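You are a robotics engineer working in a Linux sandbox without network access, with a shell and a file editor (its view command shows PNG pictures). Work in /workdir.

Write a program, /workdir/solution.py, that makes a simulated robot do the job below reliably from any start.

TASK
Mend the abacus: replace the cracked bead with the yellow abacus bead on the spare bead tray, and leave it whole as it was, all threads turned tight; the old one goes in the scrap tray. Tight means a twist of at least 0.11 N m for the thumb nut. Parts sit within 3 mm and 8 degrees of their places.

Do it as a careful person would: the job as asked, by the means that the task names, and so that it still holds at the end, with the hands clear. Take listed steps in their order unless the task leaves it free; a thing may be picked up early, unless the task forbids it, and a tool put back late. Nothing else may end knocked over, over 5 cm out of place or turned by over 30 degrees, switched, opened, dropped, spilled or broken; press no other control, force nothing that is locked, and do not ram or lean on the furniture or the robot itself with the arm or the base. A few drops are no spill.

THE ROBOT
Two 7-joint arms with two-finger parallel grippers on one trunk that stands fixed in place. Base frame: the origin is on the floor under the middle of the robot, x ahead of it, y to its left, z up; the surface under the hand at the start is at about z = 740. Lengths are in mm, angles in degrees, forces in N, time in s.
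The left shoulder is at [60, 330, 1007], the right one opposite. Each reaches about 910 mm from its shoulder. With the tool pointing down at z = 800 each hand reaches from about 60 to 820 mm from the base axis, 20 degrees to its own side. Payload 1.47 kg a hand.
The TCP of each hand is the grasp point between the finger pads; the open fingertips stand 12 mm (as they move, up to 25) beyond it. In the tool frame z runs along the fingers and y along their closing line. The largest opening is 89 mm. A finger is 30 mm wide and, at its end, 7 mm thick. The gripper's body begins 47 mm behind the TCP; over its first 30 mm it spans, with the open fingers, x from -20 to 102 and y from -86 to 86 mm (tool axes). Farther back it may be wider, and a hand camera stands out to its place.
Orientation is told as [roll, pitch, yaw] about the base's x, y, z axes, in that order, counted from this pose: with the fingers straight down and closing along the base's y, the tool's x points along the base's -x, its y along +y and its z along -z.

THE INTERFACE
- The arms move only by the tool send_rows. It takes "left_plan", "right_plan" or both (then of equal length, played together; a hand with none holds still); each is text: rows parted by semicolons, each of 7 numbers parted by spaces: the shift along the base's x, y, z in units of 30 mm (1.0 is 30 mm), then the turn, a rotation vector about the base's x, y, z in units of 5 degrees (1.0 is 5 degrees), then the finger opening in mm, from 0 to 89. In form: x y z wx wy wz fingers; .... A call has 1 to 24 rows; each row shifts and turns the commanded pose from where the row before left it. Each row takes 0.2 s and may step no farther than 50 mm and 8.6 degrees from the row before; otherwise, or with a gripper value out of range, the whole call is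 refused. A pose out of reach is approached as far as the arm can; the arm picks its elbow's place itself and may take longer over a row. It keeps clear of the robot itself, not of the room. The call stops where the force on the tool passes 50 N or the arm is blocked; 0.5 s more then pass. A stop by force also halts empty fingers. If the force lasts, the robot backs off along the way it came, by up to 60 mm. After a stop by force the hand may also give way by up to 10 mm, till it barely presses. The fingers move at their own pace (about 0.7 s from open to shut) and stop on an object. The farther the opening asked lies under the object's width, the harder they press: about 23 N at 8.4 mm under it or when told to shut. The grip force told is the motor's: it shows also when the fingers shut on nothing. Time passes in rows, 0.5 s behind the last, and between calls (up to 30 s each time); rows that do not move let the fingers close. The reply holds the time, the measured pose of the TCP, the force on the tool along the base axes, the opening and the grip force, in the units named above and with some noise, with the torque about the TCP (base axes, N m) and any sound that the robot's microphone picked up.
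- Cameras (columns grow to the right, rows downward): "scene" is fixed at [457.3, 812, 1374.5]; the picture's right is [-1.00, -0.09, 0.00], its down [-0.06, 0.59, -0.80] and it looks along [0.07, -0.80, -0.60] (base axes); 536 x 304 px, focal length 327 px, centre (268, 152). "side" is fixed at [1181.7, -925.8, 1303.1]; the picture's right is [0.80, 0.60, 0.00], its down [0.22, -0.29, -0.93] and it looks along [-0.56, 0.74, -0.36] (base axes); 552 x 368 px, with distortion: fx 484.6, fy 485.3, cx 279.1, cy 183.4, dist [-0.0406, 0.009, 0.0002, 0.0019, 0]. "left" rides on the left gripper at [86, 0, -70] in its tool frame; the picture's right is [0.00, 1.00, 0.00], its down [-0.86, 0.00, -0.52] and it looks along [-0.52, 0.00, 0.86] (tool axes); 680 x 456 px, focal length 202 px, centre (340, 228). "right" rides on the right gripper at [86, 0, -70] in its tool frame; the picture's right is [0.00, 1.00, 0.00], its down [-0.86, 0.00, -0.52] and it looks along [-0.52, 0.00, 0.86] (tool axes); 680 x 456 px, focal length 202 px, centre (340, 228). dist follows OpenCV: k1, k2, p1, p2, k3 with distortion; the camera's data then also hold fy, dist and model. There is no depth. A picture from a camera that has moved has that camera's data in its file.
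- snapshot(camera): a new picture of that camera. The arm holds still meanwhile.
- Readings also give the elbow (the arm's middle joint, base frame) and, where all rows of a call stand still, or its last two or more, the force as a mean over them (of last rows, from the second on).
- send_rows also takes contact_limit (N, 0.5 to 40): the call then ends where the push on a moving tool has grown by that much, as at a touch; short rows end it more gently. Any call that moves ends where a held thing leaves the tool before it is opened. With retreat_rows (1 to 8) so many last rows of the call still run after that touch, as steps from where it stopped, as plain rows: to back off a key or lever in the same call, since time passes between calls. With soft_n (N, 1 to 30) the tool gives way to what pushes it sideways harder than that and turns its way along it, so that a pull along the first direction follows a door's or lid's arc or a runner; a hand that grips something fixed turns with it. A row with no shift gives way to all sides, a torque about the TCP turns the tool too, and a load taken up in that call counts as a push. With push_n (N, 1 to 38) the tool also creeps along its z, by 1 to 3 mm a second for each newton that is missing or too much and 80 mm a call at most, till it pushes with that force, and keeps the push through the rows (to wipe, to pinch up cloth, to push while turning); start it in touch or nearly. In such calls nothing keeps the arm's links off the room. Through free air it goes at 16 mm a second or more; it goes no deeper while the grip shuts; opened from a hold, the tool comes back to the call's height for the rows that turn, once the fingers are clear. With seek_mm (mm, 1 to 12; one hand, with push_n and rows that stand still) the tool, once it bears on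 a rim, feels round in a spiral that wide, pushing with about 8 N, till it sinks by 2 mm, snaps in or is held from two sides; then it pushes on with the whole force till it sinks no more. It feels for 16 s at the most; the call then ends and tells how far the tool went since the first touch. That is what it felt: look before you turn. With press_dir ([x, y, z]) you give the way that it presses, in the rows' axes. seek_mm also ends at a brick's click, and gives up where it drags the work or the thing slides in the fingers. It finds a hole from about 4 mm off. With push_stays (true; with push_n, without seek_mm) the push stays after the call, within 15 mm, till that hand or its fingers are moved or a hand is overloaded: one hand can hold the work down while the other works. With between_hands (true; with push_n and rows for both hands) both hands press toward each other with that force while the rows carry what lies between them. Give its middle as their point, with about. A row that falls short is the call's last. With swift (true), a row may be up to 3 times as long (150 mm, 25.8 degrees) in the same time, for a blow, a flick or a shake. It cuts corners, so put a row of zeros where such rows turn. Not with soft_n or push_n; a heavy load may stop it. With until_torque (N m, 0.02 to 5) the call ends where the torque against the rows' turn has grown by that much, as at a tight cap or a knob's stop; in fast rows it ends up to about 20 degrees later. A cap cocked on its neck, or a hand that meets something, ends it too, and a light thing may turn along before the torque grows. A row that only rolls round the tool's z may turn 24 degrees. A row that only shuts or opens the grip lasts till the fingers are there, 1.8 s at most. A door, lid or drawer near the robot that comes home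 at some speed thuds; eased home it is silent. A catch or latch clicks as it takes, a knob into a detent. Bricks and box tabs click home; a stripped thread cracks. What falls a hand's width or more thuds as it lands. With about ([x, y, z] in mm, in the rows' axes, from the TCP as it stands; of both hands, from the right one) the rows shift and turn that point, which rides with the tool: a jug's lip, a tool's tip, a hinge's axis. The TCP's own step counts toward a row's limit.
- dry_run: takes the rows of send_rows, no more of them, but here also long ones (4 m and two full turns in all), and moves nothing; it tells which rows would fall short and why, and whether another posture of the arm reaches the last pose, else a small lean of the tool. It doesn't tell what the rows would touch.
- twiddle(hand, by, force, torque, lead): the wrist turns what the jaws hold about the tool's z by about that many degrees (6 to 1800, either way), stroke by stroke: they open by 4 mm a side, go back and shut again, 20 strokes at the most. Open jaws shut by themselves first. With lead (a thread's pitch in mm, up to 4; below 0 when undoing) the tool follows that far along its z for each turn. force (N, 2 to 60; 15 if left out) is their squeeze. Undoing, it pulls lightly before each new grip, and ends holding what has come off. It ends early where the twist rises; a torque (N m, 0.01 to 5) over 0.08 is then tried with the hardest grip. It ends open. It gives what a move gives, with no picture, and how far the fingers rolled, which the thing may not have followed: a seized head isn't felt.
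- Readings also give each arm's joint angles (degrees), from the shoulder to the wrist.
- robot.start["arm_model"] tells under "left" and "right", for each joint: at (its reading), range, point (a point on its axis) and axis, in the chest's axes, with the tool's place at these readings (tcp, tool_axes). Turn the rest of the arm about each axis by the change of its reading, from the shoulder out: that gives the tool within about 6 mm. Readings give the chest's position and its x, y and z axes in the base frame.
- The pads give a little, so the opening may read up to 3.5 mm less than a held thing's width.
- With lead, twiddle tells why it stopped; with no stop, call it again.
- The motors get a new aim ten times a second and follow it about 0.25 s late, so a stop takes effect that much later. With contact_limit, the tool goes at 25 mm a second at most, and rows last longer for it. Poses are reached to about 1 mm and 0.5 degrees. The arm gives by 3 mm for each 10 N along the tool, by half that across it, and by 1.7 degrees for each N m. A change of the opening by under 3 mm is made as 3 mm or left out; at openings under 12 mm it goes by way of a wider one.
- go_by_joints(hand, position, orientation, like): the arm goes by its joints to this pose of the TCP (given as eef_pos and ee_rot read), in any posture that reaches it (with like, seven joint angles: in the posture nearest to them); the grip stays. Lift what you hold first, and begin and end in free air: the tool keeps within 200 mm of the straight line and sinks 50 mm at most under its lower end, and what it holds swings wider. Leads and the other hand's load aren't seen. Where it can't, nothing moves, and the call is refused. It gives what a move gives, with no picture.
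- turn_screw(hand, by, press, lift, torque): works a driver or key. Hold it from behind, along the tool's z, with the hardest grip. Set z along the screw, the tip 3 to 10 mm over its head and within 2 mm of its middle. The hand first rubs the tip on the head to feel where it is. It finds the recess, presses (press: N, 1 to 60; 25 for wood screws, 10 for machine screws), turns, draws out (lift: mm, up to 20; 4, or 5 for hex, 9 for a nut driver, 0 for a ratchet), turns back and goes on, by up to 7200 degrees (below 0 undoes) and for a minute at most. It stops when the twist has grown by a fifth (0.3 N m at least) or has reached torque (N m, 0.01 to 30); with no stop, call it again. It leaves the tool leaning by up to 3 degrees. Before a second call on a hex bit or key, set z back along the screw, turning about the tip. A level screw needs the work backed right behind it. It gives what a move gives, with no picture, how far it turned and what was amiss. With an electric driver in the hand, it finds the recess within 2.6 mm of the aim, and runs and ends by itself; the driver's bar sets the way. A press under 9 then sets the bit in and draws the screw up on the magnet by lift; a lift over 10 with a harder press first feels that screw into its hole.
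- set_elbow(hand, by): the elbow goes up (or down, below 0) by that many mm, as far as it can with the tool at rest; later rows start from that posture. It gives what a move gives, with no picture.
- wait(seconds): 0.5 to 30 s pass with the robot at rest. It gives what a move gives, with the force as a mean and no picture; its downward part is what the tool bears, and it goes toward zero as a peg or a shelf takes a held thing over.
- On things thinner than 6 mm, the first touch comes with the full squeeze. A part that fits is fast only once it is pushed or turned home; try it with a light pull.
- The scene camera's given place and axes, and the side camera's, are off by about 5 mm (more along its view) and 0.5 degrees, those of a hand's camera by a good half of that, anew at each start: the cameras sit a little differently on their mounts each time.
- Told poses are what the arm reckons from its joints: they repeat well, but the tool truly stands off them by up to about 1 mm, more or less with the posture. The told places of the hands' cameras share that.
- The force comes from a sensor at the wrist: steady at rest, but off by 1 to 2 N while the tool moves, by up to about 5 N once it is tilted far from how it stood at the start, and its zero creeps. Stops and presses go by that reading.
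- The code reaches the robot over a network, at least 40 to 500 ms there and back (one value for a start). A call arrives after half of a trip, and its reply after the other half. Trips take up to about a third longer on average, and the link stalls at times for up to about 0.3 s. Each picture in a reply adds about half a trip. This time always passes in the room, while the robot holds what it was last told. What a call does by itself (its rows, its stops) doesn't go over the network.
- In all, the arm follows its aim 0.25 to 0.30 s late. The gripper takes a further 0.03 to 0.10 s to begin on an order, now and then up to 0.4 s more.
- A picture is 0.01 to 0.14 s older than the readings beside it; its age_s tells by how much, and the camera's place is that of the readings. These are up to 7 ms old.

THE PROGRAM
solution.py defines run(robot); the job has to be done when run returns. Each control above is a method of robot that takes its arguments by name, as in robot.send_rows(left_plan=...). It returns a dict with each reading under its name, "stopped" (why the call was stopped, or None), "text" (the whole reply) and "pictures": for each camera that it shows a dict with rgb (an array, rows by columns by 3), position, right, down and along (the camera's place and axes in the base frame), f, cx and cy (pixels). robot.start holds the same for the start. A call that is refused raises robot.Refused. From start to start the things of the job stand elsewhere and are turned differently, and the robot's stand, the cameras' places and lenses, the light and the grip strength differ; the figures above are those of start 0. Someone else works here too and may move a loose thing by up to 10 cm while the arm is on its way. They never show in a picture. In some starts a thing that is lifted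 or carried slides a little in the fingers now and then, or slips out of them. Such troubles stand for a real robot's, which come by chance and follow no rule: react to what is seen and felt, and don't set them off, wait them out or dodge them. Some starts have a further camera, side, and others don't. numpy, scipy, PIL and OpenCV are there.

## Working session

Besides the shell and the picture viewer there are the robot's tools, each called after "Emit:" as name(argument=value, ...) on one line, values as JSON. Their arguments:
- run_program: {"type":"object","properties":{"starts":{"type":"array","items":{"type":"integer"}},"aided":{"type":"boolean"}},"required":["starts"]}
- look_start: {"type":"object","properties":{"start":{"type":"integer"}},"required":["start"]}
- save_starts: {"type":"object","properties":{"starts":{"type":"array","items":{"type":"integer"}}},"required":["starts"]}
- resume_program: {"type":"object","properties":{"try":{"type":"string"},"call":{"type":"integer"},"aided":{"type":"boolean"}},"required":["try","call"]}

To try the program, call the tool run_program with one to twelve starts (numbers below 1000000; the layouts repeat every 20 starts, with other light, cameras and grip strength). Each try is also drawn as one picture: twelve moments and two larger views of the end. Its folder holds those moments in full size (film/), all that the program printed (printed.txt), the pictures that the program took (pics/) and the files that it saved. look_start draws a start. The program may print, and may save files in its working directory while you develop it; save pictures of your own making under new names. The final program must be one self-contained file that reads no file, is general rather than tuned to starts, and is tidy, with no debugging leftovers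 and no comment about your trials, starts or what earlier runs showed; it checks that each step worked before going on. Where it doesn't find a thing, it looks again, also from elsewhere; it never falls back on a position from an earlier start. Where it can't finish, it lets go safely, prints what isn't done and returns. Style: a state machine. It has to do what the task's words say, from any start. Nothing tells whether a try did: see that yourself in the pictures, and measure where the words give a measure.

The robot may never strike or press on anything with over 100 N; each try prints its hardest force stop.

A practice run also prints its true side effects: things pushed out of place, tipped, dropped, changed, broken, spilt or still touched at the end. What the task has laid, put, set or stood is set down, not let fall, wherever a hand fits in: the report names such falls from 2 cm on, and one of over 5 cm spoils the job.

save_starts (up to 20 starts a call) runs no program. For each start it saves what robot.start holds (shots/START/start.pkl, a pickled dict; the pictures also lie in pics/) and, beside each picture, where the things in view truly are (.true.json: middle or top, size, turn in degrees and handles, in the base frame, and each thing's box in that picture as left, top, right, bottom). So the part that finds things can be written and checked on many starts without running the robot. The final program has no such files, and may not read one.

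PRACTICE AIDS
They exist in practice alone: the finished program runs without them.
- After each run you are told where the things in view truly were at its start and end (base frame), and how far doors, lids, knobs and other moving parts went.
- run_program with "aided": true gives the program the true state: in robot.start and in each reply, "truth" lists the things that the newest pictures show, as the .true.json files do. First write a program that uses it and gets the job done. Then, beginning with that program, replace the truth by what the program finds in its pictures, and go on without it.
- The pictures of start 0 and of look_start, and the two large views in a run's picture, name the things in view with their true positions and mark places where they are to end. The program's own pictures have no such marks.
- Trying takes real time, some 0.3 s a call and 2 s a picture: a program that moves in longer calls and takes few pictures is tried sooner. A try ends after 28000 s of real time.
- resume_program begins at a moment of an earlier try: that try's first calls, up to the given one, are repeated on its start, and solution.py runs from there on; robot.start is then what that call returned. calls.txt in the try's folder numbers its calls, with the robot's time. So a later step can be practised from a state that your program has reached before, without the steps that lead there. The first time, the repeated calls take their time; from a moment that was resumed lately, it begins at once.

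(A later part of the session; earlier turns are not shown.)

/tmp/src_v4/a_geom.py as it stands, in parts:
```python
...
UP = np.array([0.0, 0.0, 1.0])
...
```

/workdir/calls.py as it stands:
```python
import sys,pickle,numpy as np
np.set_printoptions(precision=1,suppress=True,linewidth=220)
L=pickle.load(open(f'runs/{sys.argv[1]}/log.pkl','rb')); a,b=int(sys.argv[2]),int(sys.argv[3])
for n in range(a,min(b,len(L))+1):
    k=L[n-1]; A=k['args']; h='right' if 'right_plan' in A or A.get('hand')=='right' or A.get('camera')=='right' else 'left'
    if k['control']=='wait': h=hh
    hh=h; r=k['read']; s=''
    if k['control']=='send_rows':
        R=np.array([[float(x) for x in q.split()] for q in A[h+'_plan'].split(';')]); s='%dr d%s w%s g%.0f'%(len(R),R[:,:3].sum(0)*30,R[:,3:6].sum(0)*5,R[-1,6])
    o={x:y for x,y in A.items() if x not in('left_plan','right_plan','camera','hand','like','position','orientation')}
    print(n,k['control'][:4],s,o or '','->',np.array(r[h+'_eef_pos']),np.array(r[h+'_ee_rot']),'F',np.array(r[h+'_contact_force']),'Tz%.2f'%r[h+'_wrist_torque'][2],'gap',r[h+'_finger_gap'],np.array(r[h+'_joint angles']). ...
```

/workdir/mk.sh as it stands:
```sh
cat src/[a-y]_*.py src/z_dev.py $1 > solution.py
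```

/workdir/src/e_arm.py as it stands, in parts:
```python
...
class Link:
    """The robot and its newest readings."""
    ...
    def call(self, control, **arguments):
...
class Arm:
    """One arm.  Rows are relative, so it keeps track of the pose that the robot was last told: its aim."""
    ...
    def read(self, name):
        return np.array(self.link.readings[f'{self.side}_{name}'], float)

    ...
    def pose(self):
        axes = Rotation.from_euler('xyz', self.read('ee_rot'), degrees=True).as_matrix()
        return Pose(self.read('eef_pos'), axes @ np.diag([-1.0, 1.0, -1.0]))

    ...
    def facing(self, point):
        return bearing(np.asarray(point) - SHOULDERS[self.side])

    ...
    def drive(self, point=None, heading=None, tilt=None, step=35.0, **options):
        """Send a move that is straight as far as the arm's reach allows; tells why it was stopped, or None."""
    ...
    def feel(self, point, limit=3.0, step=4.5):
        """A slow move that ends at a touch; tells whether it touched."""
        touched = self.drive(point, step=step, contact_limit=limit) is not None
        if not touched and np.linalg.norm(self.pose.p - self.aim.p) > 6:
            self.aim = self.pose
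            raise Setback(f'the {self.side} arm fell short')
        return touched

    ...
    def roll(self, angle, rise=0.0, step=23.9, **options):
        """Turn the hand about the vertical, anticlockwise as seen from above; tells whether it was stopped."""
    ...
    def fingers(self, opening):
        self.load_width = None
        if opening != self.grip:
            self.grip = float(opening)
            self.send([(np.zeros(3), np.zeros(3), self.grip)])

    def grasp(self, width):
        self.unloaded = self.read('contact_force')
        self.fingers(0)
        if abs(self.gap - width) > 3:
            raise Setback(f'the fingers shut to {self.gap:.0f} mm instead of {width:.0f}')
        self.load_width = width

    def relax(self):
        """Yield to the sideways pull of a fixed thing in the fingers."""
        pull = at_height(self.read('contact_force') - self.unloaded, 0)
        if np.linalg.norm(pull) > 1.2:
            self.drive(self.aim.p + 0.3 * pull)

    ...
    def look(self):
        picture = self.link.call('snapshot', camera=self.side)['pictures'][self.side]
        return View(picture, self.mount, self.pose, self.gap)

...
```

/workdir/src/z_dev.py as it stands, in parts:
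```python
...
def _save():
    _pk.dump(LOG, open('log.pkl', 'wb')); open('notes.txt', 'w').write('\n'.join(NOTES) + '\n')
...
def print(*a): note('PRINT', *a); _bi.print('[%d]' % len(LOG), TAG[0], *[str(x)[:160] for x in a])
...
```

```bash
cd /workdir && cat src/a_geom.py src/b_view.py
```

```text
"""Mend the abacus: take it apart, swap the cracked bead for the spare one, and put it together again.

Lengths are in mm, angles in degrees, forces in N.  The abacus has its own frame: the origin lies on the
table under the middle rod, y runs along the row of rods towards the blue beads, z points up.
"""
from collections import Counter
from contextlib import suppress
from copy import copy
from enum import Enum
from functools import cached_property

import cv2
import numpy as np
from scipy.spatial import ConvexHull
from scipy.spatial.transform import Rotation

TABLE = 740.0
UP = np.array([0.0, 0.0, 1.0])


# ---------------------------------------------------------------- geometry

def wrap(angle, period=360.0):
    return (angle + period / 2) % period - period / 2


def turn(rotvec):
    return Rotation.from_rotvec(rotvec, degrees=True).as_matrix()


def towards(angle):
    return np.array([np.cos(np.radians(angle)), np.sin(np.radians(angle)), 0.0])


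def bearing(vector):
    return np.degrees(np.arctan2(vector[1], vector[0]))


def at_height(point, z):
    return np.array([point[0], point[1], z], float)


def apart(a, b):
    """Distance as seen from above."""
    return float(np.hypot(a[0] - b[0], a[1] - b[1]))


class Pose:
    """A rigid placement: origin p and axes R."""

    def __init__(self, p, R=np.eye(3)):
        self.p, self.R = np.array(p, float), R

    @staticmethod
    def upright(p, yaw=0.0):
        return Pose(p, turn([0, 0, yaw]))

    def __call__(self, points):
        return np.asarray(points, float) @ self.R.T + self.p

    def __mul__(self, other):
        return Pose(self(other.p), self.R @ other.R)

    def inverse(self):
        return Pose(-self.p @ self.R, self.R.T)

    def nudged(self, step):
        """Shifted along and turned about its own axes."""
        return self * Pose(step[:3], turn(step[3:]))

    def shifted(self, vector):
        return Pose(self.p + vector, self.R)

    @property
    def yaw(self):
        return bearing(self.R[:, 0])

    @property
    def lean(self):
        return np.degrees(np.arccos(np.clip(self.R[2, 2], -1, 1)))


# ---------------------------------------------------------------- shapes

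class Solid:
    """A convex piece of a model.  Its outline is looked for by its colour, its lines by any contrast."""

    def __init__(self, corners, colour=None, lines=(), coarse=None):
        self.corners, self.colour, self.lines = np.array(corners, float), colour, list(lines)
        hull = ConvexHull(self.corners if coarse is None else coarse)
        self.planes = np.unique(hull.equations.round(5), axis=0)

    def shifted(self, vector):
        moved = copy(self)
        moved.corners, moved.lines = self.corners + vector, [line + vector for line in self.lines]
        moved.planes = self.planes - np.outer(self.planes[:, :3] @ vector, [0, 0, 0, 1])
        return moved


def circle(radius, y, z, count=36):
    angle = np.arange(count) * 2 * np.pi / count
    return np.column_stack([radius * np.cos(angle), y + radius * np.sin(angle), np.full(count, z)])


def box_corners(xs, ys, zs):
    return np.array([(x, y, z) for x in xs for y in ys for z in zs], float)


def lathe(profile, y=0.0, z=0.0, colour='any'):
    """A round solid from (radius, height) pairs."""
    fine, coarse = (np.vstack([circle(r, y, z + h, count) for r, h in profile]) for count in (36, 12))
    return Solid(fine, colour, coarse=coarse)


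def block(width, length, foot, top, holes=()):
    """A box with round holes (y, radius) in its top."""
    corners = box_corners((-width / 2, width / 2), (-length / 2, length / 2), (foot, top))
    lines = [corners[[i, i | bit]] for i in range(8) for bit in (1, 2, 4) if not i & bit]
    lines += [circle(radius, y, top, 24)[np.arange(25) % 24] for y, radius in holes]
    return Solid(corners, lines=lines)


ROD_PITCH, POST_Y = 50.0, 94.0
BEAD_HEIGHT, BAR_HEIGHT, NUT_HEIGHT = 18.0, 12.0, 25.0
BASE_TOP, BEAM_SEAT, RAIL_SEAT, ROD_TIP, THREAD_TIP = 24.0, 114.0, 158.0, 169.0, 182.0
BEAD_PROFILE = [(8, 0), (17.9, 5.2), (17.9, 12.8), (8, 18)]


def bead_shape(colour, y=0.0, z=0.0):
    return [lathe(BEAD_PROFILE, y, z, colour)]


def bar_shape(rod_hole, post_hole):
    holes = [(y, rod_hole) for y in (-ROD_PITCH, 0, ROD_PITCH)] + [(y, post_hole) for y in (-POST_Y, POST_Y)]
    return [block(28, 220, 0, BAR_HEIGHT, holes)]


def nut_shape():
    return [lathe([(8.5, 0), (8.5, 13)]), lathe([(13.7, 13), (13.7, NUT_HEIGHT)])]


def frame_shape():
    """What is never taken off the abacus."""
    solids = [block(79.4, 219.4, 0, 22.4)]
    for y in (-POST_Y, POST_Y):
        solids.append(lathe([(8.7, BASE_TOP), (8.7, BEAM_SEAT)], y))
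        solids.append(lathe([(5.4, BEAM_SEAT), (5.4, RAIL_SEAT)], y))
        solids.append(lathe([(3, RAIL_SEAT), (3, ROD_TIP - 3), (1.6, ROD_TIP - 1)], y))
    for y, colour, count, tip in ((ROD_PITCH, 'blue', 4, ROD_TIP), (0, 'yellow', 3, THREAD_TIP),
                                  (-ROD_PITCH, 'green', 4, ROD_TIP)):
        solids.append(lathe([(2.9, BASE_TOP), (2.9, tip - 2), (1.7, tip)], y))
        for level in range(count):
            solids += bead_shape(colour, y, BASE_TOP + level * BEAD_HEIGHT)
    return solids


def abacus_bounds():
    return [block(84, 224, 0, BASE_TOP + 2), block(40, 224, 0, ROD_TIP + 3), block(32, 32, 0, 198)]


def fingertip(gap):
    """How far the fingertips stand beyond the TCP."""
    return float(np.interp(gap, [0, 28, 36, 45, 50, 60, 89], [24.6, 25.2, 24.9, 23.9, 23.2, 21.4, 12.4]))


def hand_shape(gap):
    """The fingers, their links and the palm, in the tool frame."""
    tip, half = fingertip(gap), gap / 2
    solids = [Solid(box_corners((-38, 40), (-65, 65), (-150, -50)))]
    for side in (-1, 1):
        solids.append(Solid(np.vstack([box_corners((-16, 16), (half, half + 9), (tip,)),
                                       box_corners((-16, 16), (half, half + 14), (tip - 45,))]) * [1, side, 1]))
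        solids.append(Solid(np.vstack([box_corners((-16, 16), (half + 2, half + 22), (tip - 40,)),
                                       box_corners((-16, 16), (half, half + 42), (-55,))]) * [1, side, 1]))
    return solids


def hand_points(gap):
    """Points on those sides of the hand and wrist that may meet things on the table, in the tool frame."""
    tip, half = fingertip(gap), gap / 2
    rings = [((-15, 0, 15), half + 9, tip), ((-15, 15), half + 14, tip - 20), ((-16, 16), half + 22, -20),
             ((-16, 16), half + 42, -52), ((-38, 0, 38, 102), 30, -50), ((-38, 38), 65, -52), ((-38, 38), 65, -100),
             ((-48,), 30, -100), ((-50,), 35, -140), ((-55,), 35, -180), ((-60,), 35, -220)]
    return np.vstack([box_corners(xs, (-y, y), (z,)) for xs, y, z in rings])


# ---------------------------------------------------------------- pictures

def ramp(value, low, high):
    return np.clip((value - low) / (high - low), 0, 1)


def sample(image, pixels, outside=0.0):
    flat = np.clip(pixels.reshape(-1, 2), -9, 9999).astype(np.float32)
    count = len(flat)
    flat = np.vstack([flat, np.zeros((-count % 512 or 512 * (not count), 2), np.float32)]).reshape(-1, 512, 2)
    values = cv2.remap(image, flat, None, cv2.INTER_LINEAR, borderMode=cv2.BORDER_CONSTANT, borderValue=outside)
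    return values.reshape(-1, *image.shape[2:])[:count].reshape(pixels.shape[:-1] + image.shape[2:])


def hidden_by(planes, eye, points, margin):
    """Which points have this convex solid, grown by margin, between themselves and the eye."""
    start = planes[:, :3] @ eye + planes[:, 3] - np.reshape(margin, (-1, 1))
    slope = (points - eye) @ planes[:, :3].T
    slope[np.abs(slope) < 1e-9] = 1e-9
    cross = -start / slope
    enter = np.where(slope < 0, cross, 0).max(axis=1)
    leave = np.where(slope > 0, cross, 1).min(axis=1)
    return enter < np.minimum(leave, 1)


WOOD = np.array([190.0, 160.0, 117.0], np.float32)


def balanced(rgb):
    """Scaled so that the table has the same colour in every picture."""
    pixels = rgb[::3, ::3]
    r, g, b = cv2.split(pixels + 1)
    wood = (g > 70) & (r > 1.02 * g) & (r < 1.4 * g) & (g > 1.12 * b) & (g < 1.8 * b)
    return rgb * WOOD / np.median(pixels[wood], axis=0) if wood.mean() > 0.08 else rgb


class View:
    """A picture and its camera.  That of a hand also knows the tool, and how the camera sits on its mount."""

    def __init__(self, picture, mount=np.zeros(6), tool=None, gap=89.0):
        self.rgb = cv2.GaussianBlur(np.asarray(picture['rgb'], np.float32), (0, 0), 0.6)
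        if tool is not None:
            self.rgb = balanced(self.rgb)
        self.told = Pose(picture['position'], np.column_stack([picture[k] for k in ('right', 'down', 'along')]))
        self.focal = np.array([picture['f'], picture.get('fy', picture['f'])], float)
        self.centre = np.array([picture['cx'], picture['cy']], float) - 0.5
        self.dist = picture.get('dist')
        self.mount, self.tool, self.gap = mount, tool, gap
        self.colours = {}

    @property
    def camera(self):
        return self.told.nudged(self.mount)

    @cached_property
    def hand(self):
        return hand_shape(self.gap) if self.tool is not None else []

    def project(self, points, camera=None):
        """Pixels of points; what lies behind the camera lands outside the picture."""
        local = (camera or self.camera).inverse()(points)
        plane = local[..., :2] / np.maximum(local[..., 2:], 1.0)
        seen = (local[..., 2:] > 5) & (np.abs(plane).max(axis=-1, keepdims=True) < 2.5)
        if self.dist is not None:
            k1, k2, p1, p2 = self.dist[:4]
            x, y = plane[..., 0], plane[..., 1]
            r2 = x * x + y * y
            radial = 1 + k1 * r2 + k2 * r2 * r2
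            plane = np.stack([x * radial + 2 * p1 * x * y + p2 * (r2 + 2 * x * x),
                              y * radial + p1 * (r2 + 2 * y * y) + 2 * p2 * x * y], axis=-1)
        return np.where(seen, self.centre + self.focal * plane, -999.0)

    def inside(self, pixels, border=1):
        height, width = self.rgb.shape[:2]
        return (pixels.min(axis=-1) > border) & (pixels[..., 0] < width - 1 - border) \
            & (pixels[..., 1] < height - 1 - border)

    def shows(self, points, covers=()):
        """Which points are in the picture, and behind neither the hand nor the covers."""
        shown = self.inside(self.project(points), 3)
        for solids, placement in list(covers) + ([(self.hand, self.tool)] if self.hand else []):
            local, margin = placement.inverse(), 7.0 if solids is self.hand else 4.0
            for solid in solids:
                shown[shown] = ~hidden_by(solid.planes, local(self.camera.p), local(points[shown]), margin)
        return shown

    def colour(self, name):
        """How much each pixel looks like that colour, from 0 to 1."""
        if name not in self.colours:
            r, g, b = cv2.split(self.rgb + 4)
            top, low = np.maximum(np.maximum(r, g), b), np.minimum(np.minimum(r, g), b)
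            self.colours[name] = {
                'red': lambda: ramp(r / np.maximum(g, b), 1.6, 2.2),
                'green': lambda: ramp(g / np.maximum(r, b), 1.08, 1.35),
                'blue': lambda: ramp(b / np.maximum(r, g), 1.1, 1.45),
                'yellow': lambda: ramp(g * g / (r * b), 1.4, 1.8) * ramp(g / r, 0.6, 0.7) * ramp(g / r, 1.1, 1.0),
                'black': lambda: ramp(top, 130, 70) * ramp(top / low, 1.9, 1.5),
                'pale': lambda: ramp(g / b, 1.25, 1.15) * ramp(top, 50, 80),
                'warm': lambda: ramp(g / b, 1.15, 1.25),
                'grey': lambda: ramp(top / low, 1.4, 1.25),
                'wood': lambda: ramp(np.abs(r / g - 1.16), 0.15, 0.09) * ramp(np.abs(g / b - 1.33), 0.29, 0.23)
                * ramp(g, 50, 70),
            }[name]().astype(np.float32)
        return self.colours[name]


# ---------------------------------------------------------------- fitting models to edges

def along_line(points, pixels, spacing=3.0):
    """Evenly spaced points on a polyline, with its normals in the picture."""
    steps = np.diff(pixels, axis=0)
    lengths = np.linalg.norm(steps, axis=1) + 1e-9
    ends = np.cumsum(lengths)
    count = int(ends[-1] / spacing)
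    marks = (np.arange(count) + 0.5) * ends[-1] / max(count, 1)
    i = np.searchsorted(ends, marks)
    share = 1 - (ends[i] - marks) / lengths[i]
    return points[i] + share[:, None] * (points[i + 1] - points[i]), steps[i, ::-1] * [1, -1] / lengths[i, None]


class Edges:
    """The visible edge points of a placed model, and the picture's edges that run beside them."""
    STEP = 0.5

    def __init__(self, view, shape, pose, span, covers=()):
        self.view = view
        self.points, self.normals, owners = self.outline(shape, pose)
        eye, world = view.camera.p, pose(self.points)
        self.pixels = view.project(world)
        keep = view.inside(self.pixels, 4)
        others = list(covers) + ([(view.hand, view.tool)] if view.hand else [])
        for solids, placement in [(shape, pose)] + others:
            local = placement.inverse()
            for index, solid in enumerate(solids):
                margin = np.where(owners[keep] == index, -0.3, 0.6) if solids is shape else 1.5
                keep[keep] = ~hidden_by(solid.planes, local(eye), local(world[keep]), margin)
        self.points, self.normals, self.pixels = self.points[keep], self.normals[keep], self.pixels[keep]
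        self.owners = owners[keep]
        self.offsets = np.arange(-span - 0.5, span + 0.6, self.STEP)
        self.contrast, self.strength = self.profiles(np.array([str(solid.colour) for solid in shape])[self.owners])

    def outline(self, shape, pose):
        found = [(np.zeros((0, 3)), np.zeros((0, 2)), np.zeros(0, int))]
        for index, solid in enumerate(shape):
            lines = solid.lines
            if solid.colour:
                pixels = self.view.project(pose(solid.corners))
                hull = cv2.convexHull(pixels.astype(np.float32), returnPoints=False).ravel()
                lines = [solid.corners[np.append(hull, hull[0])]] if pixels.min() > -900 else []
            for line in lines:
                if len(line) == 2:
                    line = np.linspace(line[0], line[1], 12)
                pixels = self.view.project(pose(line))
                seen = pixels[:, 0] > -900
                if seen.sum() > 1:
                    points, normals = along_line(line[seen], pixels[seen])
                    found.append((points, normals, np.full(len(points), index)))
        return (np.concatenate(column) for column in zip(*found))

    def profiles(self, colours):
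        """The contrast across each edge point, and how much it speaks for the model's edge (0 to 1)."""
        tangents = self.normals[:, ::-1] * [1, -1]
        across = lambda offsets: self.pixels[:, None] + offsets[:, None] * self.normals[:, None]
        slope = sum(sample(self.view.rgb, across(self.offsets + 0.5) + side * tangents[:, None])
                    - sample(self.view.rgb, across(self.offsets - 0.5) + side * tangents[:, None])
                    for side in (-1, 0, 1)) / 3
        contrast = np.linalg.norm(slope, axis=-1) * self.view.inside(across(self.offsets), 2)
        strength = contrast ** 2 / (contrast ** 2 + 8.0 ** 2)
        for name in set(colours) - {'any', 'None'}:
            mine, image = colours == name, self.view.colour(name)
            drop = sample(image, across(self.offsets - 2)[mine]) - sample(image, across(self.offsets + 2)[mine])
            strength[mine] *= ramp(drop, 0.1, 0.4)
        return contrast, strength

    def moved(self, pose, camera=None):
        """How far the edge points lie off their first places, across the edges, with the model at pose."""
        return ((self.view.project(pose(self.points), camera) - self.pixels) * self.normals).sum(axis=1)

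    @cached_property
    def peaks(self):
        """Offsets and strengths of the ridges of contrast."""
        left, mid, right = self.contrast[:, :-2], self.contrast[:, 1:-1], self.contrast[:, 2:]
        ridge = (mid >= left) & (mid > right)
        shift = 0.5 * (right - left) / np.where(ridge, 2 * mid - left - right, 1e9)
        sharp = mid / np.maximum(self.contrast.max(axis=1, keepdims=True), 1e-6)
        return self.offsets[1:-1] + self.STEP * shift, self.strength[:, 1:-1] * ridge * np.sqrt(sharp)

    def nearest(self, moved, width):
        """The likeliest picture edge for each point: how far off it lies, and its weight."""
        offsets, strength = self.peaks
        miss = offsets - moved[:, None]
        weight = strength / (1 + (miss / width) ** 2) ** 2
        best = np.arange(len(moved)), weight.argmax(axis=1)
        return miss[best], weight[best]

    def agreement(self):
        """For each point, whether the picture has an edge there."""
        miss, weight = self.nearest(np.zeros(len(self.points)), 1.0)
        return (np.abs(miss) < 1.0) & (weight > 0.12)


def capture(views, shape, pose, reach, swing, covers=(), axes=(0, 1, 5)):
    """The best of all poses within reach (mm, along the first axes) and swing (degrees, about the last) of this one."""
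    radius = max(np.abs(solid.corners[:, :2]).max() for solid in shape)
    steps = [np.linspace(-reach, reach, 21)] * (len(axes) - 1) + [np.linspace(-swing, swing, 13 if swing else 1)]
    grid = np.stack(np.meshgrid(*steps), -1).reshape(-1, len(axes))
    score = np.zeros(len(grid))
    for view in views:
        scale = view.focal[0] / max(np.linalg.norm(view.camera.p - pose.p) - 150, 90)
        edges = Edges(view, shape, pose, int(min(30, 3 + scale * (reach + radius * np.radians(swing)))), covers)
        rates = np.array([edges.moved(pose.nudged(np.eye(6)[axis])) for axis in axes])
        offsets, strength = edges.peaks
        if not len(offsets):
            continue
        spread = max(1.5, scale * reach / 10) / Edges.STEP
        ridges = cv2.GaussianBlur(strength.astype(np.float32), (0, 0), spread, sigmaY=1e-3)
        bins = np.rint((grid @ rates - edges.offsets[1]) / Edges.STEP).astype(int)
        score += ridges[np.arange(len(ridges)), np.clip(bins, 0, ridges.shape[1] - 1)].sum(axis=1)
    return pose.nudged(grid[score.argmax()] @ np.eye(6)[list(axes)]) if score.any() else pose


def settle(edge_sets, place, doubt, start=None, widths=(2.0, 1.5, 1.0, 0.7, 0.5, 0.5)):
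    """Robust least squares over the edge points.  place(values, view) gives the model's pose and the camera's;
    doubt is the spread that the values are expected to have round zero."""
    values = np.zeros(len(doubt)) if start is None else np.array(start, float)
    free = np.flatnonzero(doubt)
    for width in widths:
        normal, gradient = np.diag(4.0 / doubt[free] ** 2), -4.0 * values[free] / doubt[free] ** 2
        for edges in edge_sets:
            moved = edges.moved(*place(values, edges.view))
            rates = np.array([edges.moved(*place(values + 0.01 * np.eye(len(values))[axis], edges.view)) - moved
                              for axis in free]) / 0.01
            miss, weight = edges.nearest(moved, width)
            normal += (rates * weight) @ rates.T
            gradient += (rates * weight) @ miss
        values[free] += np.linalg.solve(normal, gradient)
    return values


def fit(views, shape, pose, doubt, covers=()):
    """Refine a pose that is nearly right.  Also tells what share of the model's edges the pictures show."""
    values, doubt = np.zeros(6), np.array(doubt, float)
    for span in (5, 3):
        edge_sets = [Edges(view, shape, pose.nudged(values), span, covers) for view in views]
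        values = settle(edge_sets, lambda step, view: (pose.nudged(step), None), doubt, values)
    pose = pose.nudged(values)
    return pose, support(views, shape, pose, covers)


def support(views, shape, pose, covers=()):
    agree = np.concatenate([Edges(view, shape, pose, 2, covers).agreement() for view in views])
    return agree.sum() / max(len(agree), 8)


def calibrate(views, shape, pose):
    """Find how a hand's camera sits on its mount, from several views of one thing.  None if they disagree."""
    own = [fit([view], shape, capture([view], shape, pose, 8, 3), (5, 5, 3, 1, 1, 3)) for view in views]
    edge_sets = [Edges(view, shape, found, 2) for view, (found, share) in zip(views, own) if share > 0.5]
    if len(edge_sets) < 4:
        return None
    place = lambda values, view: (pose.nudged(values[:6]), view.told.nudged(values[6:]))
    doubt = np.array([20, 20, 1, 0, 0, 10, 4, 4, 4, 0.6, 0.6, 0.6])
    values = settle(edge_sets, place, doubt, widths=(20, 10, 5, 3, 2, 1, 0.7))
    for _ in range(2):
        for view in views:
            view.mount = values[6:]
        values = settle([Edges(view, shape, pose.nudged(values[:6]), 3) for view in views], place, doubt, values)
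    pose = pose.nudged(values[:6])
    if min(support([view], shape, pose) for view in views) < 0.5:
        return None
    return values[6:], pose
```

```bash
cd /workdir && for s in 1 5 9; do echo == $s; n=$(grep -m1 "DROP ('unscrew'" runs/019_start$s/notes.txt | sed 's/^\[\([0-9]*\) .*/\1/'); grep -m1 "DROP ('unscrew'" runs/019_start$s/notes.txt; python3 calls.py 019_start$s $((n+10)) $((n+21)) | cut -c1-190; awk -F'[][ ]' -v a=$n '$2>=a && $2<=a+30' runs/019_start$s/notes.txt | grep -E "held|height_over|PRINT"; done; cat x2.py
```

```text
== 1
[76 139s] DROP ('unscrew', 'thumb nut') 37.54241549842167
86 send 7r d[-14.   59.8   0.1] w[  1.1   9.7 -50.3] g89  -> [515.8  53.2 984.5] [ -0.2  20.2 148.6] F [ 1.   1.3 -0.2] Tz-0.09 gap 88.4  
87 snap   -> [515.8  53.2 984.5] [ -0.2  20.2 148.6] F [ 1.   1.3 -0.2] Tz-0.09 gap 88.4  
88 send 10r d[97.3 33.7  0.2] w[  0.    0.1 -79.9] g89  -> [613.1  88.  985.2] [-0.2 20.1 68.6] F [-0.6  0.1  0.5] Tz0.02 gap 88.4  
89 snap   -> [613.1  88.  985.2] [-0.2 20.1 68.6] F [-0.6  0.1  0.5] Tz0.02 gap 88.4  
90 send 21r d[ -81.5 -134.9   -0.1] w[  0.    0.1 160.1] g89  -> [531.3 -47.3 985.2] [  -0.1   19.9 -131.1] F [ 0.7 -0.4  0.4] Tz0.06 gap 88.4  
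91 snap   -> [531.3 -47.3 985.2] [  -0.1   19.9 -131.1] F [ 0.7 -0.4  0.4] Tz0.06 gap 88.4  
92 send 11r d[   8.5 -192.9   74.9] w[  0.5  -4.6 -83.8] g89  -> [ 540.4 -238.5 1059.8] [ -0.1  24.9 145.2] F [ 0.8  1.7 -0.1] Tz-0.12 gap 88.4  
93 snap   -> [ 540.4 -238.5 1059.8] [ -0.1  24.9 145.2] F [ 0.8  1.7 -0.1] Tz-0.12 gap 88.4  
94 send 1r d[0. 0. 0.] w[0. 0. 0.] g46  -> [ 539.7 -238.9 1059.1] [  0.   24.9 145.3] F [0.9 1.4 0. ] Tz-0.12 gap 46.0  
95 send 8r d[ 44.4 252.5 -74.9] w[ 18.5  16.5 -27. ] g46  -> [584.7  14.  983.4] [  0.   -0.2 118.4] F [-0.2  0.1  0. ] Tz0.01 gap 46.0  
96 send 1r d[-0.  -0.3 -8.9] w[-0.1 -0.  -0.1] g46  -> [584.3  12.9 975.5] [  0.   -0.1 118.2] F [-0.2  0.   0.2] Tz0.00 gap 46.0  
97 snap   -> [584.3  12.9 975.5] [  0.   -0.1 118.2] F [-0.2  0.   0.2] Tz0.00 gap 46.0  
[76 139s] PRINT unscrew: practice drop
[78 140s]    height_over_seat ('thumb nut', None)
[80 144s]    height_over_seat ('thumb nut', None)
[82 147s]    height_over_seat ('thumb nut', None)
[84 150s]    height_over_seat ('thumb nut', None)
[106 182s] PRINT take_off: practice drop
== 5
[76 156s] DROP ('unscrew', 'thumb nut') 32.703034544725824
86 send 1r d[ 0.   0.2 -2.1] w[0.1 0.  0. ] g44  -> [645.9  54.  970.1] [-0.2 -0.1  4.9] F [ 0.   0.1 -0.2] Tz-0.01 gap 43.9  
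87 send 6r d[ -0.    0.2 -23.1] w[0. 0. 0.] g44 {'contact_limit': 3.0} -> [646.6  54.8 947.7] [-0.2 -0.1  4.9] F [0.1 0.6 0. ] Tz-0.01 gap 43.9  
88 snap   -> [646.6  54.8 947.7] [-0.2 -0.1  4.9] F [0.1 0.6 0. ] Tz-0.01 gap 43.9  
89 send 1r d[0. 0. 0.] w[0. 0. 0.] g0  -> [646.1  54.3 947.5] [ 0.1 -0.1  4.9] F [-0.1  0.6  0.1] Tz-0.01 gap 27.6  
90 send 13r d[0. 0. 0.] w[  0.   0. 300.] g0 {'push_n': 3} -> [646.8  55.1 945.3] [  0.2  -0.3 -55.6] F [-0.4  0.9  3.4] Tz-0.43 gap 27.6  
91 send 6r d[0. 0. 8.] w[0. 0. 0.] g0 {'contact_limit': 2.5} -> [646.5  55.6 945.3] [  0.2  -0.2 -55.3] F [-1.3  1.9 -0.1] Tz-0.01 gap 27.6  stopped in row 4 (left hand): the force on the to
92 send 2r d[0. 0. 8.] w[0. 0. 0.] g0 {'contact_limit': 3.0} -> [645.5  54.1 945.1] [  0.2  -0.2 -55.4] F [-2.7  1.4 -0.1] Tz-0.02 gap 27.6  stopped in row 2 (left hand): the force on the to
93 send 2r d[0.  0.  8.2] w[0. 0. 0.] g0 {'contact_limit': 3.5} -> [646.8  53.7 948.9] [  0.3  -0.3 -54.9] F [-1.   0.6  2.4] Tz-0.02 gap 27.6  stopped in row 2 (left hand): the force on the
94 send 1r d[0.  0.  4.4] w[0. 0. 0.] g0 {'contact_limit': 4.0} -> [646.7  54.4 950. ] [  0.2  -0.2 -54.9] F [-0.2  0.3 -0.6] Tz-0.01 gap 27.6  
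95 send 2r d[0.  0.  5.5] w[0. 0. 0.] g0 {'contact_limit': 3.0} -> [646.4  54.3 955.1] [  0.2  -0.1 -54.9] F [ 0.2  0.3 -0.9] Tz-0.02 gap 27.6  
96 send 1r d[ 0.   0.  26.2] w[0. 0. 0.] g0  -> [646.1  54.1 981.1] [  0.2  -0.1 -54.9] F [0.2 0.4 0. ] Tz-0.02 gap 27.6  
97 send 16r d[-32.6 227.2   1.2] w[   0.1    0.1 -124.6] g0  -> [614.  281.4 982.8] [  -0.2    0.  -179.6] F [ 0.   0.1 -0.9] Tz-0.02 gap 27.6  
[76 156s] PRINT unscrew: practice drop
[79 158s]    height_over_seat ('thumb nut', 0.0)
[98 193s]    measure_held [ 5.2 -0.2 31.1] [-0.2 -0.2  0.7] bite 19 s0.49
== 9
[77 154s] DROP ('unscrew', 'thumb nut') 28.131251721964848
87 send 1r d[ 0.1 -0.2 -2. ] w[-0.1 -0.   0. ] g44  -> [543.8 162.4 970.2] [ 0.1  0.  10.8] F [ 0.1 -0.2  0.1] Tz0.00 gap 44.2  
88 send 6r d[  0.   -0.2 -23.1] w[0. 0. 0.] g44 {'contact_limit': 3.0} -> [544.  162.2 947.4] [ 0.2  0.  10.8] F [ 0.2 -0.4 -0.2] Tz0.00 gap 44.2  
89 snap   -> [544.  162.2 947.4] [ 0.2  0.  10.8] F [ 0.2 -0.4 -0.2] Tz0.00 gap 44.2  
90 send 1r d[0. 0. 0.] w[0. 0. 0.] g0  -> [544.2 162.1 947.8] [ 0.1  0.  10.8] F [ 0.4 -0.8 -0.1] Tz0.01 gap 27.5  
91 send 13r d[0. 0. 0.] w[  0.   0. 300.] g0 {'push_n': 3} -> [545.1 162.6 944.1] [ -0.2   0.1 -75.4] F [ 0.  -0.8 -0.4] Tz0.01 gap 0.0  stopped in row 13 (left hand): the held thing left th
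92 send 1r d[0. 0. 0.] w[0. 0. 0.] g44  -> [544.8 163.  944.2] [ -0.2   0.1 -75.4] F [ 0.  -0.1 -0.1] Tz0.01 gap 43.5  
93 send 4r d[ 0.   0.  17.8] w[0. 0. 0.] g44 {'contact_limit': 3.0} -> [545.  162.5 961.5] [ -0.1   0.1 -75.4] F [-0.2  0.2 -0.4] Tz0.00 gap 43.5  
94 send 1r d[ 0.  0. 23.] w[0. 0. 0.] g44  -> [545.  162.2 984.2] [  0.    0.  -75.4] F [-0.1  0.  -0.1] Tz0.00 gap 43.5  
95 send 24r d[-0.6 -0.8  4.9] w[   0.    -0.1 -187.7] g44  -> [545.5 162.3 989. ] [ 0.1 -0.2 97. ] F [ 0.   0.1 -0.2] Tz-0.01 gap 43.5  
96 send 11r d[-0.3 -0.4  2.2] w[  0.  -0. -86.] g44  -> [544.6 162.3 991. ] [ 0.4 -0.2 10.8] F [ 0.1  0.  -0.2] Tz0.01 gap 43.5  
97 snap   -> [544.6 162.3 991. ] [ 0.4 -0.2 10.8] F [ 0.1  0.  -0.2] Tz0.01 gap 43.5  
98 send 19r d[-0.7 -0.7 49. ] w[-11.6   0.7 150. ] g44  -> [ 545.1  162.6 1040.6] [ -0.4  15.1 161.1] F [ 0.   0.4 -0.7] Tz-0.01 gap 43.5  
[77 154s] PRINT unscrew: practice drop
[80 156s]    height_over_seat ('thumb nut', -1.0)
[91 178s] PRINT unscrew: the part slipped out of the fingers
[97 191s] PRINT unscrew: the abacus has moved
def run(robot):
    link = Link(robot); arm = Arm(link, 'left'); arm.grip = 0.0
    say = lambda t: _bi.print(t, arm.pose.p, arm.read('ee_rot'), arm.read('contact_force'), arm.read('wrist_torque').round(2).tolist(), arm.gap, link.readings['clock'])
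    say('start'); c = np.array([438.6, -1.3, 940.]); hd = arm.heading
    for d in [(0,0),(1.8,0),(-1.8,0),(0,1.8),(2.8,0)]:
        q = c + d[0] * towards(hd) + d[1] * towards(hd + 90)
        arm.drive(q, hd, 0.0); t = arm.feel(q - 16 * UP, 3, 2); say(f'{d} {t}')
        if t:
            for k in range(2):
                s = arm.send([(np.zeros(3), np.zeros(3), 0)] * 5, push_n=5, soft_n=1); say('  soft'); 
                if k == 0: _bi.print('    ', link.readings['text'][-260:].replace('\n', ' '))
                arm.aim = arm.pose
                if arm.pose.p[2] < 922: break
        t = arm.slide(at_height(arm.aim.p, 940)); 
        if not t: say('  stuck going up')
    _save()
```

```bash
cd /workdir && cat > x2.py <<'EOF'
def run(robot):
    link = Link(robot); arm = Arm(link, 'left'); arm.grip = 0.0
    say = lambda t: _bi.print(t, arm.pose.p, arm.read('contact_force'), 'Tz', arm.read('wrist_torque')[2], 'gap', arm.gap)
    say('start'); c = arm.pose.p.copy(); hd = arm.heading; rs = np.random.RandomState(1)
    for i in range(7):
        free = False
        for lim in (2.5, 3, 3.5, 4):
            t = arm.feel(c + 10 * UP, lim, 1.5); say(f' lift {lim} {t}')
            if not t: free = True; break
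        if not free:
            for a in (20, 20, 20, 40, 40):
                t = arm.roll(a, until_torque=0.08); say(f' roll {a} {t}')
                t = arm.feel(c + 10 * UP, 3, 1.5); say(f' lift {t}')
                if not t: free = True; break
        if not free: break
        h = rs.uniform(22, 40); arm.drive(c + h * UP, hd, 0.0); arm.look(); arm.fingers(33); link.call('wait', seconds=1); arm.fingers(44); arm.look()
        _bi.print('dropped from', round(h))
        arm.feel(c); arm.look(); arm.fingers(0); say('gripped')
        if arm.gap < 20: break
    _save()
EOF
sh mk.sh x2.py
```

```text
(no output)
```

Emit:
resume_program(try="019_start5", call=89)

```text
start 5: the program ran to its end; ended at 287 s after 84 calls; force stops 0; side effects: abacus knob is still touched; picture: runs/020_start5/film.png
truly, at the start (base frame, mm): abacus base middle [647.0, 54.0, 830.0], turned -124.0 degrees; blue abacus bead middle [674.0, 96.0, 773.0], turned -124.0 degrees; blue abacus bead middle [674.0, 96.0, 791.0], turned -124.0 degrees; blue abacus bead middle [674.0, 96.0, 809.0], turned -124.0 degrees; blue abacus bead middle [674.0, 96.0, 827.0], turned -124.0 degrees; yellow abacus bead middle [647.0, 54.0, 773.0], turned -124.0 degrees; yellow abacus bead middle [647.0, 54.0, 791.0], turned -124.0 degrees; yellow abacus bead middle [647.0, 54.0, 809.0], turned -124.0 degrees; yellow abacus bead middle [691.0, 388.0, 753.0], turned -120.0 degrees; green abacus bead middle [619.0, 13.0, 773.0], turned -124.0 degrees; green abacus bead middle [619.0, 13.0, 791.0], turned -124.0 degrees; green abacus bead middle [619.0, 13.0, 809.0], turned -124.0 degrees; green abacus bead middle [619.0, 13.0, 827.0], turned -124.0 degrees; abacus beam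 middle [647.0, 54.0, 860.0], turned -124.0 degrees; red abacus bead middle [674.0, 96.0, 875.0], turned -124.0 degrees; red abacus bead middle [647.0, 54.0, 875.0], turned -124.0 degrees
truly, at the end (base frame, mm): abacus base middle [646.0, 54.0, 830.0], turned -124.0 degrees; blue abacus bead middle [674.0, 96.0, 773.0], turned -124.0 degrees; blue abacus bead middle [674.0, 96.0, 791.0], turned -124.0 degrees; blue abacus bead middle [674.0, 96.0, 809.0], turned -124.0 degrees; blue abacus bead middle [674.0, 96.0, 827.0], turned -124.0 degrees; yellow abacus bead middle [646.0, 54.0, 773.0], turned -124.0 degrees; yellow abacus bead middle [646.0, 54.0, 791.0], turned -124.0 degrees; yellow abacus bead middle [646.0, 54.0, 809.0], turned -124.0 degrees; yellow abacus bead middle [691.0, 388.0, 753.0], turned -120.0 degrees; green abacus bead middle [618.0, 13.0, 773.0], turned -124.0 degrees; green abacus bead middle [618.0, 13.0, 791.0], turned -124.0 degrees; green abacus bead middle [618.0, 13.0, 809.0], turned -124.0 degrees; green abacus bead middle [618.0, 13.0, 827.0], turned -124.0 degrees; abacus beam middle [646.0, 54.0, 860.0], turned -124.0 degrees; red abacus bead middle [674.0, 96.0, 875.0], turned -124.0 degrees; red abacus bead middle [646.0, 55.0, 875.0], turned -124.0 degrees
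start [646.2  54.2 947.4] [-0.1  0.6  0.1] Tz -0.01 gap 27.6
 lift 2.5 True [646.2  54.2 947.4] [ 0.2  0.3 -0.1] Tz -0.01 gap 27.6
 lift 3 True [646.1  54.3 947.4] [ 0.1 -0.2  0.1] Tz -0.02 gap 27.6
 lift 3.5 True [646.1  54.4 947.9] [-0.1  0.5 -0.3] Tz -0.02 gap 27.6
 lift 4 False [645.8  54.3 957.2] [-0.3  0.5 -0.3] Tz -0.01 gap 27.6
dropped from 30
gripped [646.   54.1 947.9] [-0.1  0.3 -0.3] Tz 0.02 gap 27.6
 lift 2.5 True [646.   54.1 947.9] [ 0.   0.2 -0.5] Tz 0.01 gap 27.6
 lift 3 True [646.1  54.1 948.3] [ 0.1  0.4 -0.2] Tz -0.02 gap 27.6
 lift 3.5 False [645.8  54.5 957. ] [ 0.   0.6 -0.9] Tz -0.03 gap 27.6
dropped from 35
gripped [645.9  54.1 947. ] [ 0.   0.2 -0.5] Tz -0.02 gap 27.6
 lift 2.5 True [646.   54.1 947. ] [-0.1  0.3 -0.5] Tz -0.02 gap 27.6
 lift 3 True [646.1  54.2 947.4] [-0.2  0.4 -0.3] Tz -0.01 gap 27.6
 lift 3.5 False [645.9  54.3 957.3] [-0.2  0.6 -0.2] Tz -0.01 gap 27.6
dropped from 22
gripped [646.3  54.1 947.2] [-0.2  0.3 -0.2] Tz 0.01 gap 27.6
 lift 2.5 True [646.3  54.1 947.2] [-0.2  0.1 -0.3] Tz 0.01 gap 27.6
 lift 3 True [646.2  54.1 947.2] [-0.1  0.2 -0.2] Tz 0.0 gap 27.6
 lift 3.5 False [645.9  54.4 957.8] [ 0.4  0.5 -0.3] Tz -0.02 gap 27.6
dropped from 27
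gripped [646.3  54.3 948. ] [ 0.2  0.3 -0.3] Tz 0.01 gap 27.6
 lift 2.5 True [646.3  54.3 948. ] [ 0.   0.4 -0.4] Tz -0.01 gap 27.6
 lift 3 True [646.5  54.3 948.4] [ 0.2  0.2 -0.4] Tz -0.03 gap 27.6
 lift 3.5 False [646.3  54.3 956.9] [-0.3  0.2 -0.5] Tz -0.03 gap 27.6
dropped from 25
gripped [646.3  54.2 946.9] [ 0.6 -0.2  0.2] Tz 0.0 gap 27.6
 lift 2.5 True [646.5  54.2 947.4] [-0.1  0.6 -0.1] Tz -0.01 gap 27.6
 lift 3 False [646.2  54.4 957. ] [0.1 0.4 0. ] Tz -0.01 gap 27.6
dropped from 24
gripped [646.2  54.  946.8] [ 0.1 -0.2 -0.1] Tz 0.01 gap 27.6
 lift 2.5 True [646.2  54.  946.8] [-0.2  0.  -0.1] Tz 0.01 gap 27.6
 lift 3 True [646.3  54.1 947.2] [ 0.1  0.5 -0.1] Tz -0.01 gap 27.6
 lift 3.5 False [646.3  54.6 957.6] [-0.1  0.1 -0.4] Tz -0.01 gap 27.6
dropped from 25
gripped [646.8  54.1 947.3] [-0.1  0.3  0.2] Tz -0.01 gap 27.6
```

```bash
cd /workdir && cat > x2.py <<'EOF'
def run(robot):
    link = Link(robot); arm = Arm(link, 'left'); arm.grip = 0.0
    say = lambda t: _bi.print(t, arm.pose.p, arm.read('contact_force'), 'Tz', arm.read('wrist_torque')[2], 'gap', arm.gap, 'hd %.0f' % arm.heading)
    say('start')
    for i in range(10):
        arm.fingers(39); arm.roll(arm.facing(arm.aim.p) + 150 - arm.heading); arm.grasp(27.6)
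        t = arm.roll(-300, push_n=3, until_torque=0.08); say(f'stroke {i} {t}')
        if t: break
        arm.relax()
        if i == 0: t = arm.feel(arm.pose.p + 8 * UP, 2.5, 1.5); say(f' lift {t}')
    arm.fingers(44); arm.look()
    _save()
EOF
sh mk.sh x2.py
```

```text
(no output)
```

Emit:
resume_program(try="019_start5", call=89)

```text
start 5: the program ran to its end; ended at 255 s after 32 calls; force stops 0; side effects: none; picture: runs/021_start5/film.png
truly, at the start (base frame, mm): abacus base middle [647.0, 54.0, 830.0], turned -124.0 degrees; blue abacus bead middle [674.0, 96.0, 773.0], turned -124.0 degrees; blue abacus bead middle [674.0, 96.0, 791.0], turned -124.0 degrees; blue abacus bead middle [674.0, 96.0, 809.0], turned -124.0 degrees; blue abacus bead middle [674.0, 96.0, 827.0], turned -124.0 degrees; yellow abacus bead middle [647.0, 54.0, 773.0], turned -124.0 degrees; yellow abacus bead middle [647.0, 54.0, 791.0], turned -124.0 degrees; yellow abacus bead middle [647.0, 54.0, 809.0], turned -124.0 degrees; yellow abacus bead middle [691.0, 388.0, 753.0], turned -120.0 degrees; green abacus bead middle [619.0, 13.0, 773.0], turned -124.0 degrees; green abacus bead middle [619.0, 13.0, 791.0], turned -124.0 degrees; green abacus bead middle [619.0, 13.0, 809.0], turned -124.0 degrees; green abacus bead middle [619.0, 13.0, 827.0], turned -124.0 degrees; abacus beam middle [647.0, 54.0, 860.0], turned -124.0 degrees; red abacus bead middle [674.0, 96.0, 875.0], turned -124.0 degrees; red abacus bead middle [647.0, 54.0, 875.0], turned -124.0 degrees
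truly, at the end (base frame, mm): abacus base middle [646.0, 54.0, 830.0], turned -124.0 degrees; blue abacus bead middle [674.0, 96.0, 773.0], turned -124.0 degrees; blue abacus bead middle [674.0, 96.0, 791.0], turned -124.0 degrees; blue abacus bead middle [674.0, 96.0, 809.0], turned -124.0 degrees; blue abacus bead middle [674.0, 96.0, 827.0], turned -124.0 degrees; yellow abacus bead middle [646.0, 54.0, 773.0], turned -124.0 degrees; yellow abacus bead middle [646.0, 54.0, 791.0], turned -124.0 degrees; yellow abacus bead middle [646.0, 54.0, 809.0], turned -124.0 degrees; yellow abacus bead middle [691.0, 388.0, 753.0], turned -120.0 degrees; green abacus bead middle [619.0, 13.0, 773.0], turned -124.0 degrees; green abacus bead middle [619.0, 13.0, 791.0], turned -124.0 degrees; green abacus bead middle [619.0, 13.0, 809.0], turned -124.0 degrees; green abacus bead middle [619.0, 13.0, 827.0], turned -124.0 degrees; abacus beam middle [646.0, 54.0, 860.0], turned -124.0 degrees; red abacus bead middle [674.0, 96.0, 875.0], turned -124.0 degrees; red abacus bead middle [646.0, 55.0, 875.0], turned -124.0 degrees
start [646.2  54.2 947.4] [-0.1  0.6  0.1] Tz -0.01 gap 27.6 hd -175
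stroke 0 False [646.3  54.2 946.7] [-0.9  0.8  2.3] Tz -0.02 gap 27.6 hd -175
 lift True [646.3  54.2 946.7] [-0.3  0.3 -0.4] Tz -0.04 gap 27.6 hd -175
stroke 1 False [645.9  54.2 945.8] [-0.8  0.8  3.1] Tz 0.0 gap 27.6 hd -176
stroke 2 False [646.1  54.1 944.1] [0.  0.5 2.3] Tz -0.01 gap 27.6 hd -175
stroke 3 False [646.1  54.1 941.8] [-0.6  0.9  2.8] Tz 0.0 gap 27.6 hd -175
stroke 4 False [646.7  54.1 938.7] [-0.9  0.6  3.1] Tz 0.01 gap 27.6 hd -175
stroke 5 False [645.9  54.4 935.7] [-1.3  0.3  3. ] Tz 0.01 gap 27.6 hd -175
stroke 6 True [646.2  54.4 935.1] [-0.1  0.5  0.8] Tz 0.01 gap 27.1 hd 125
```

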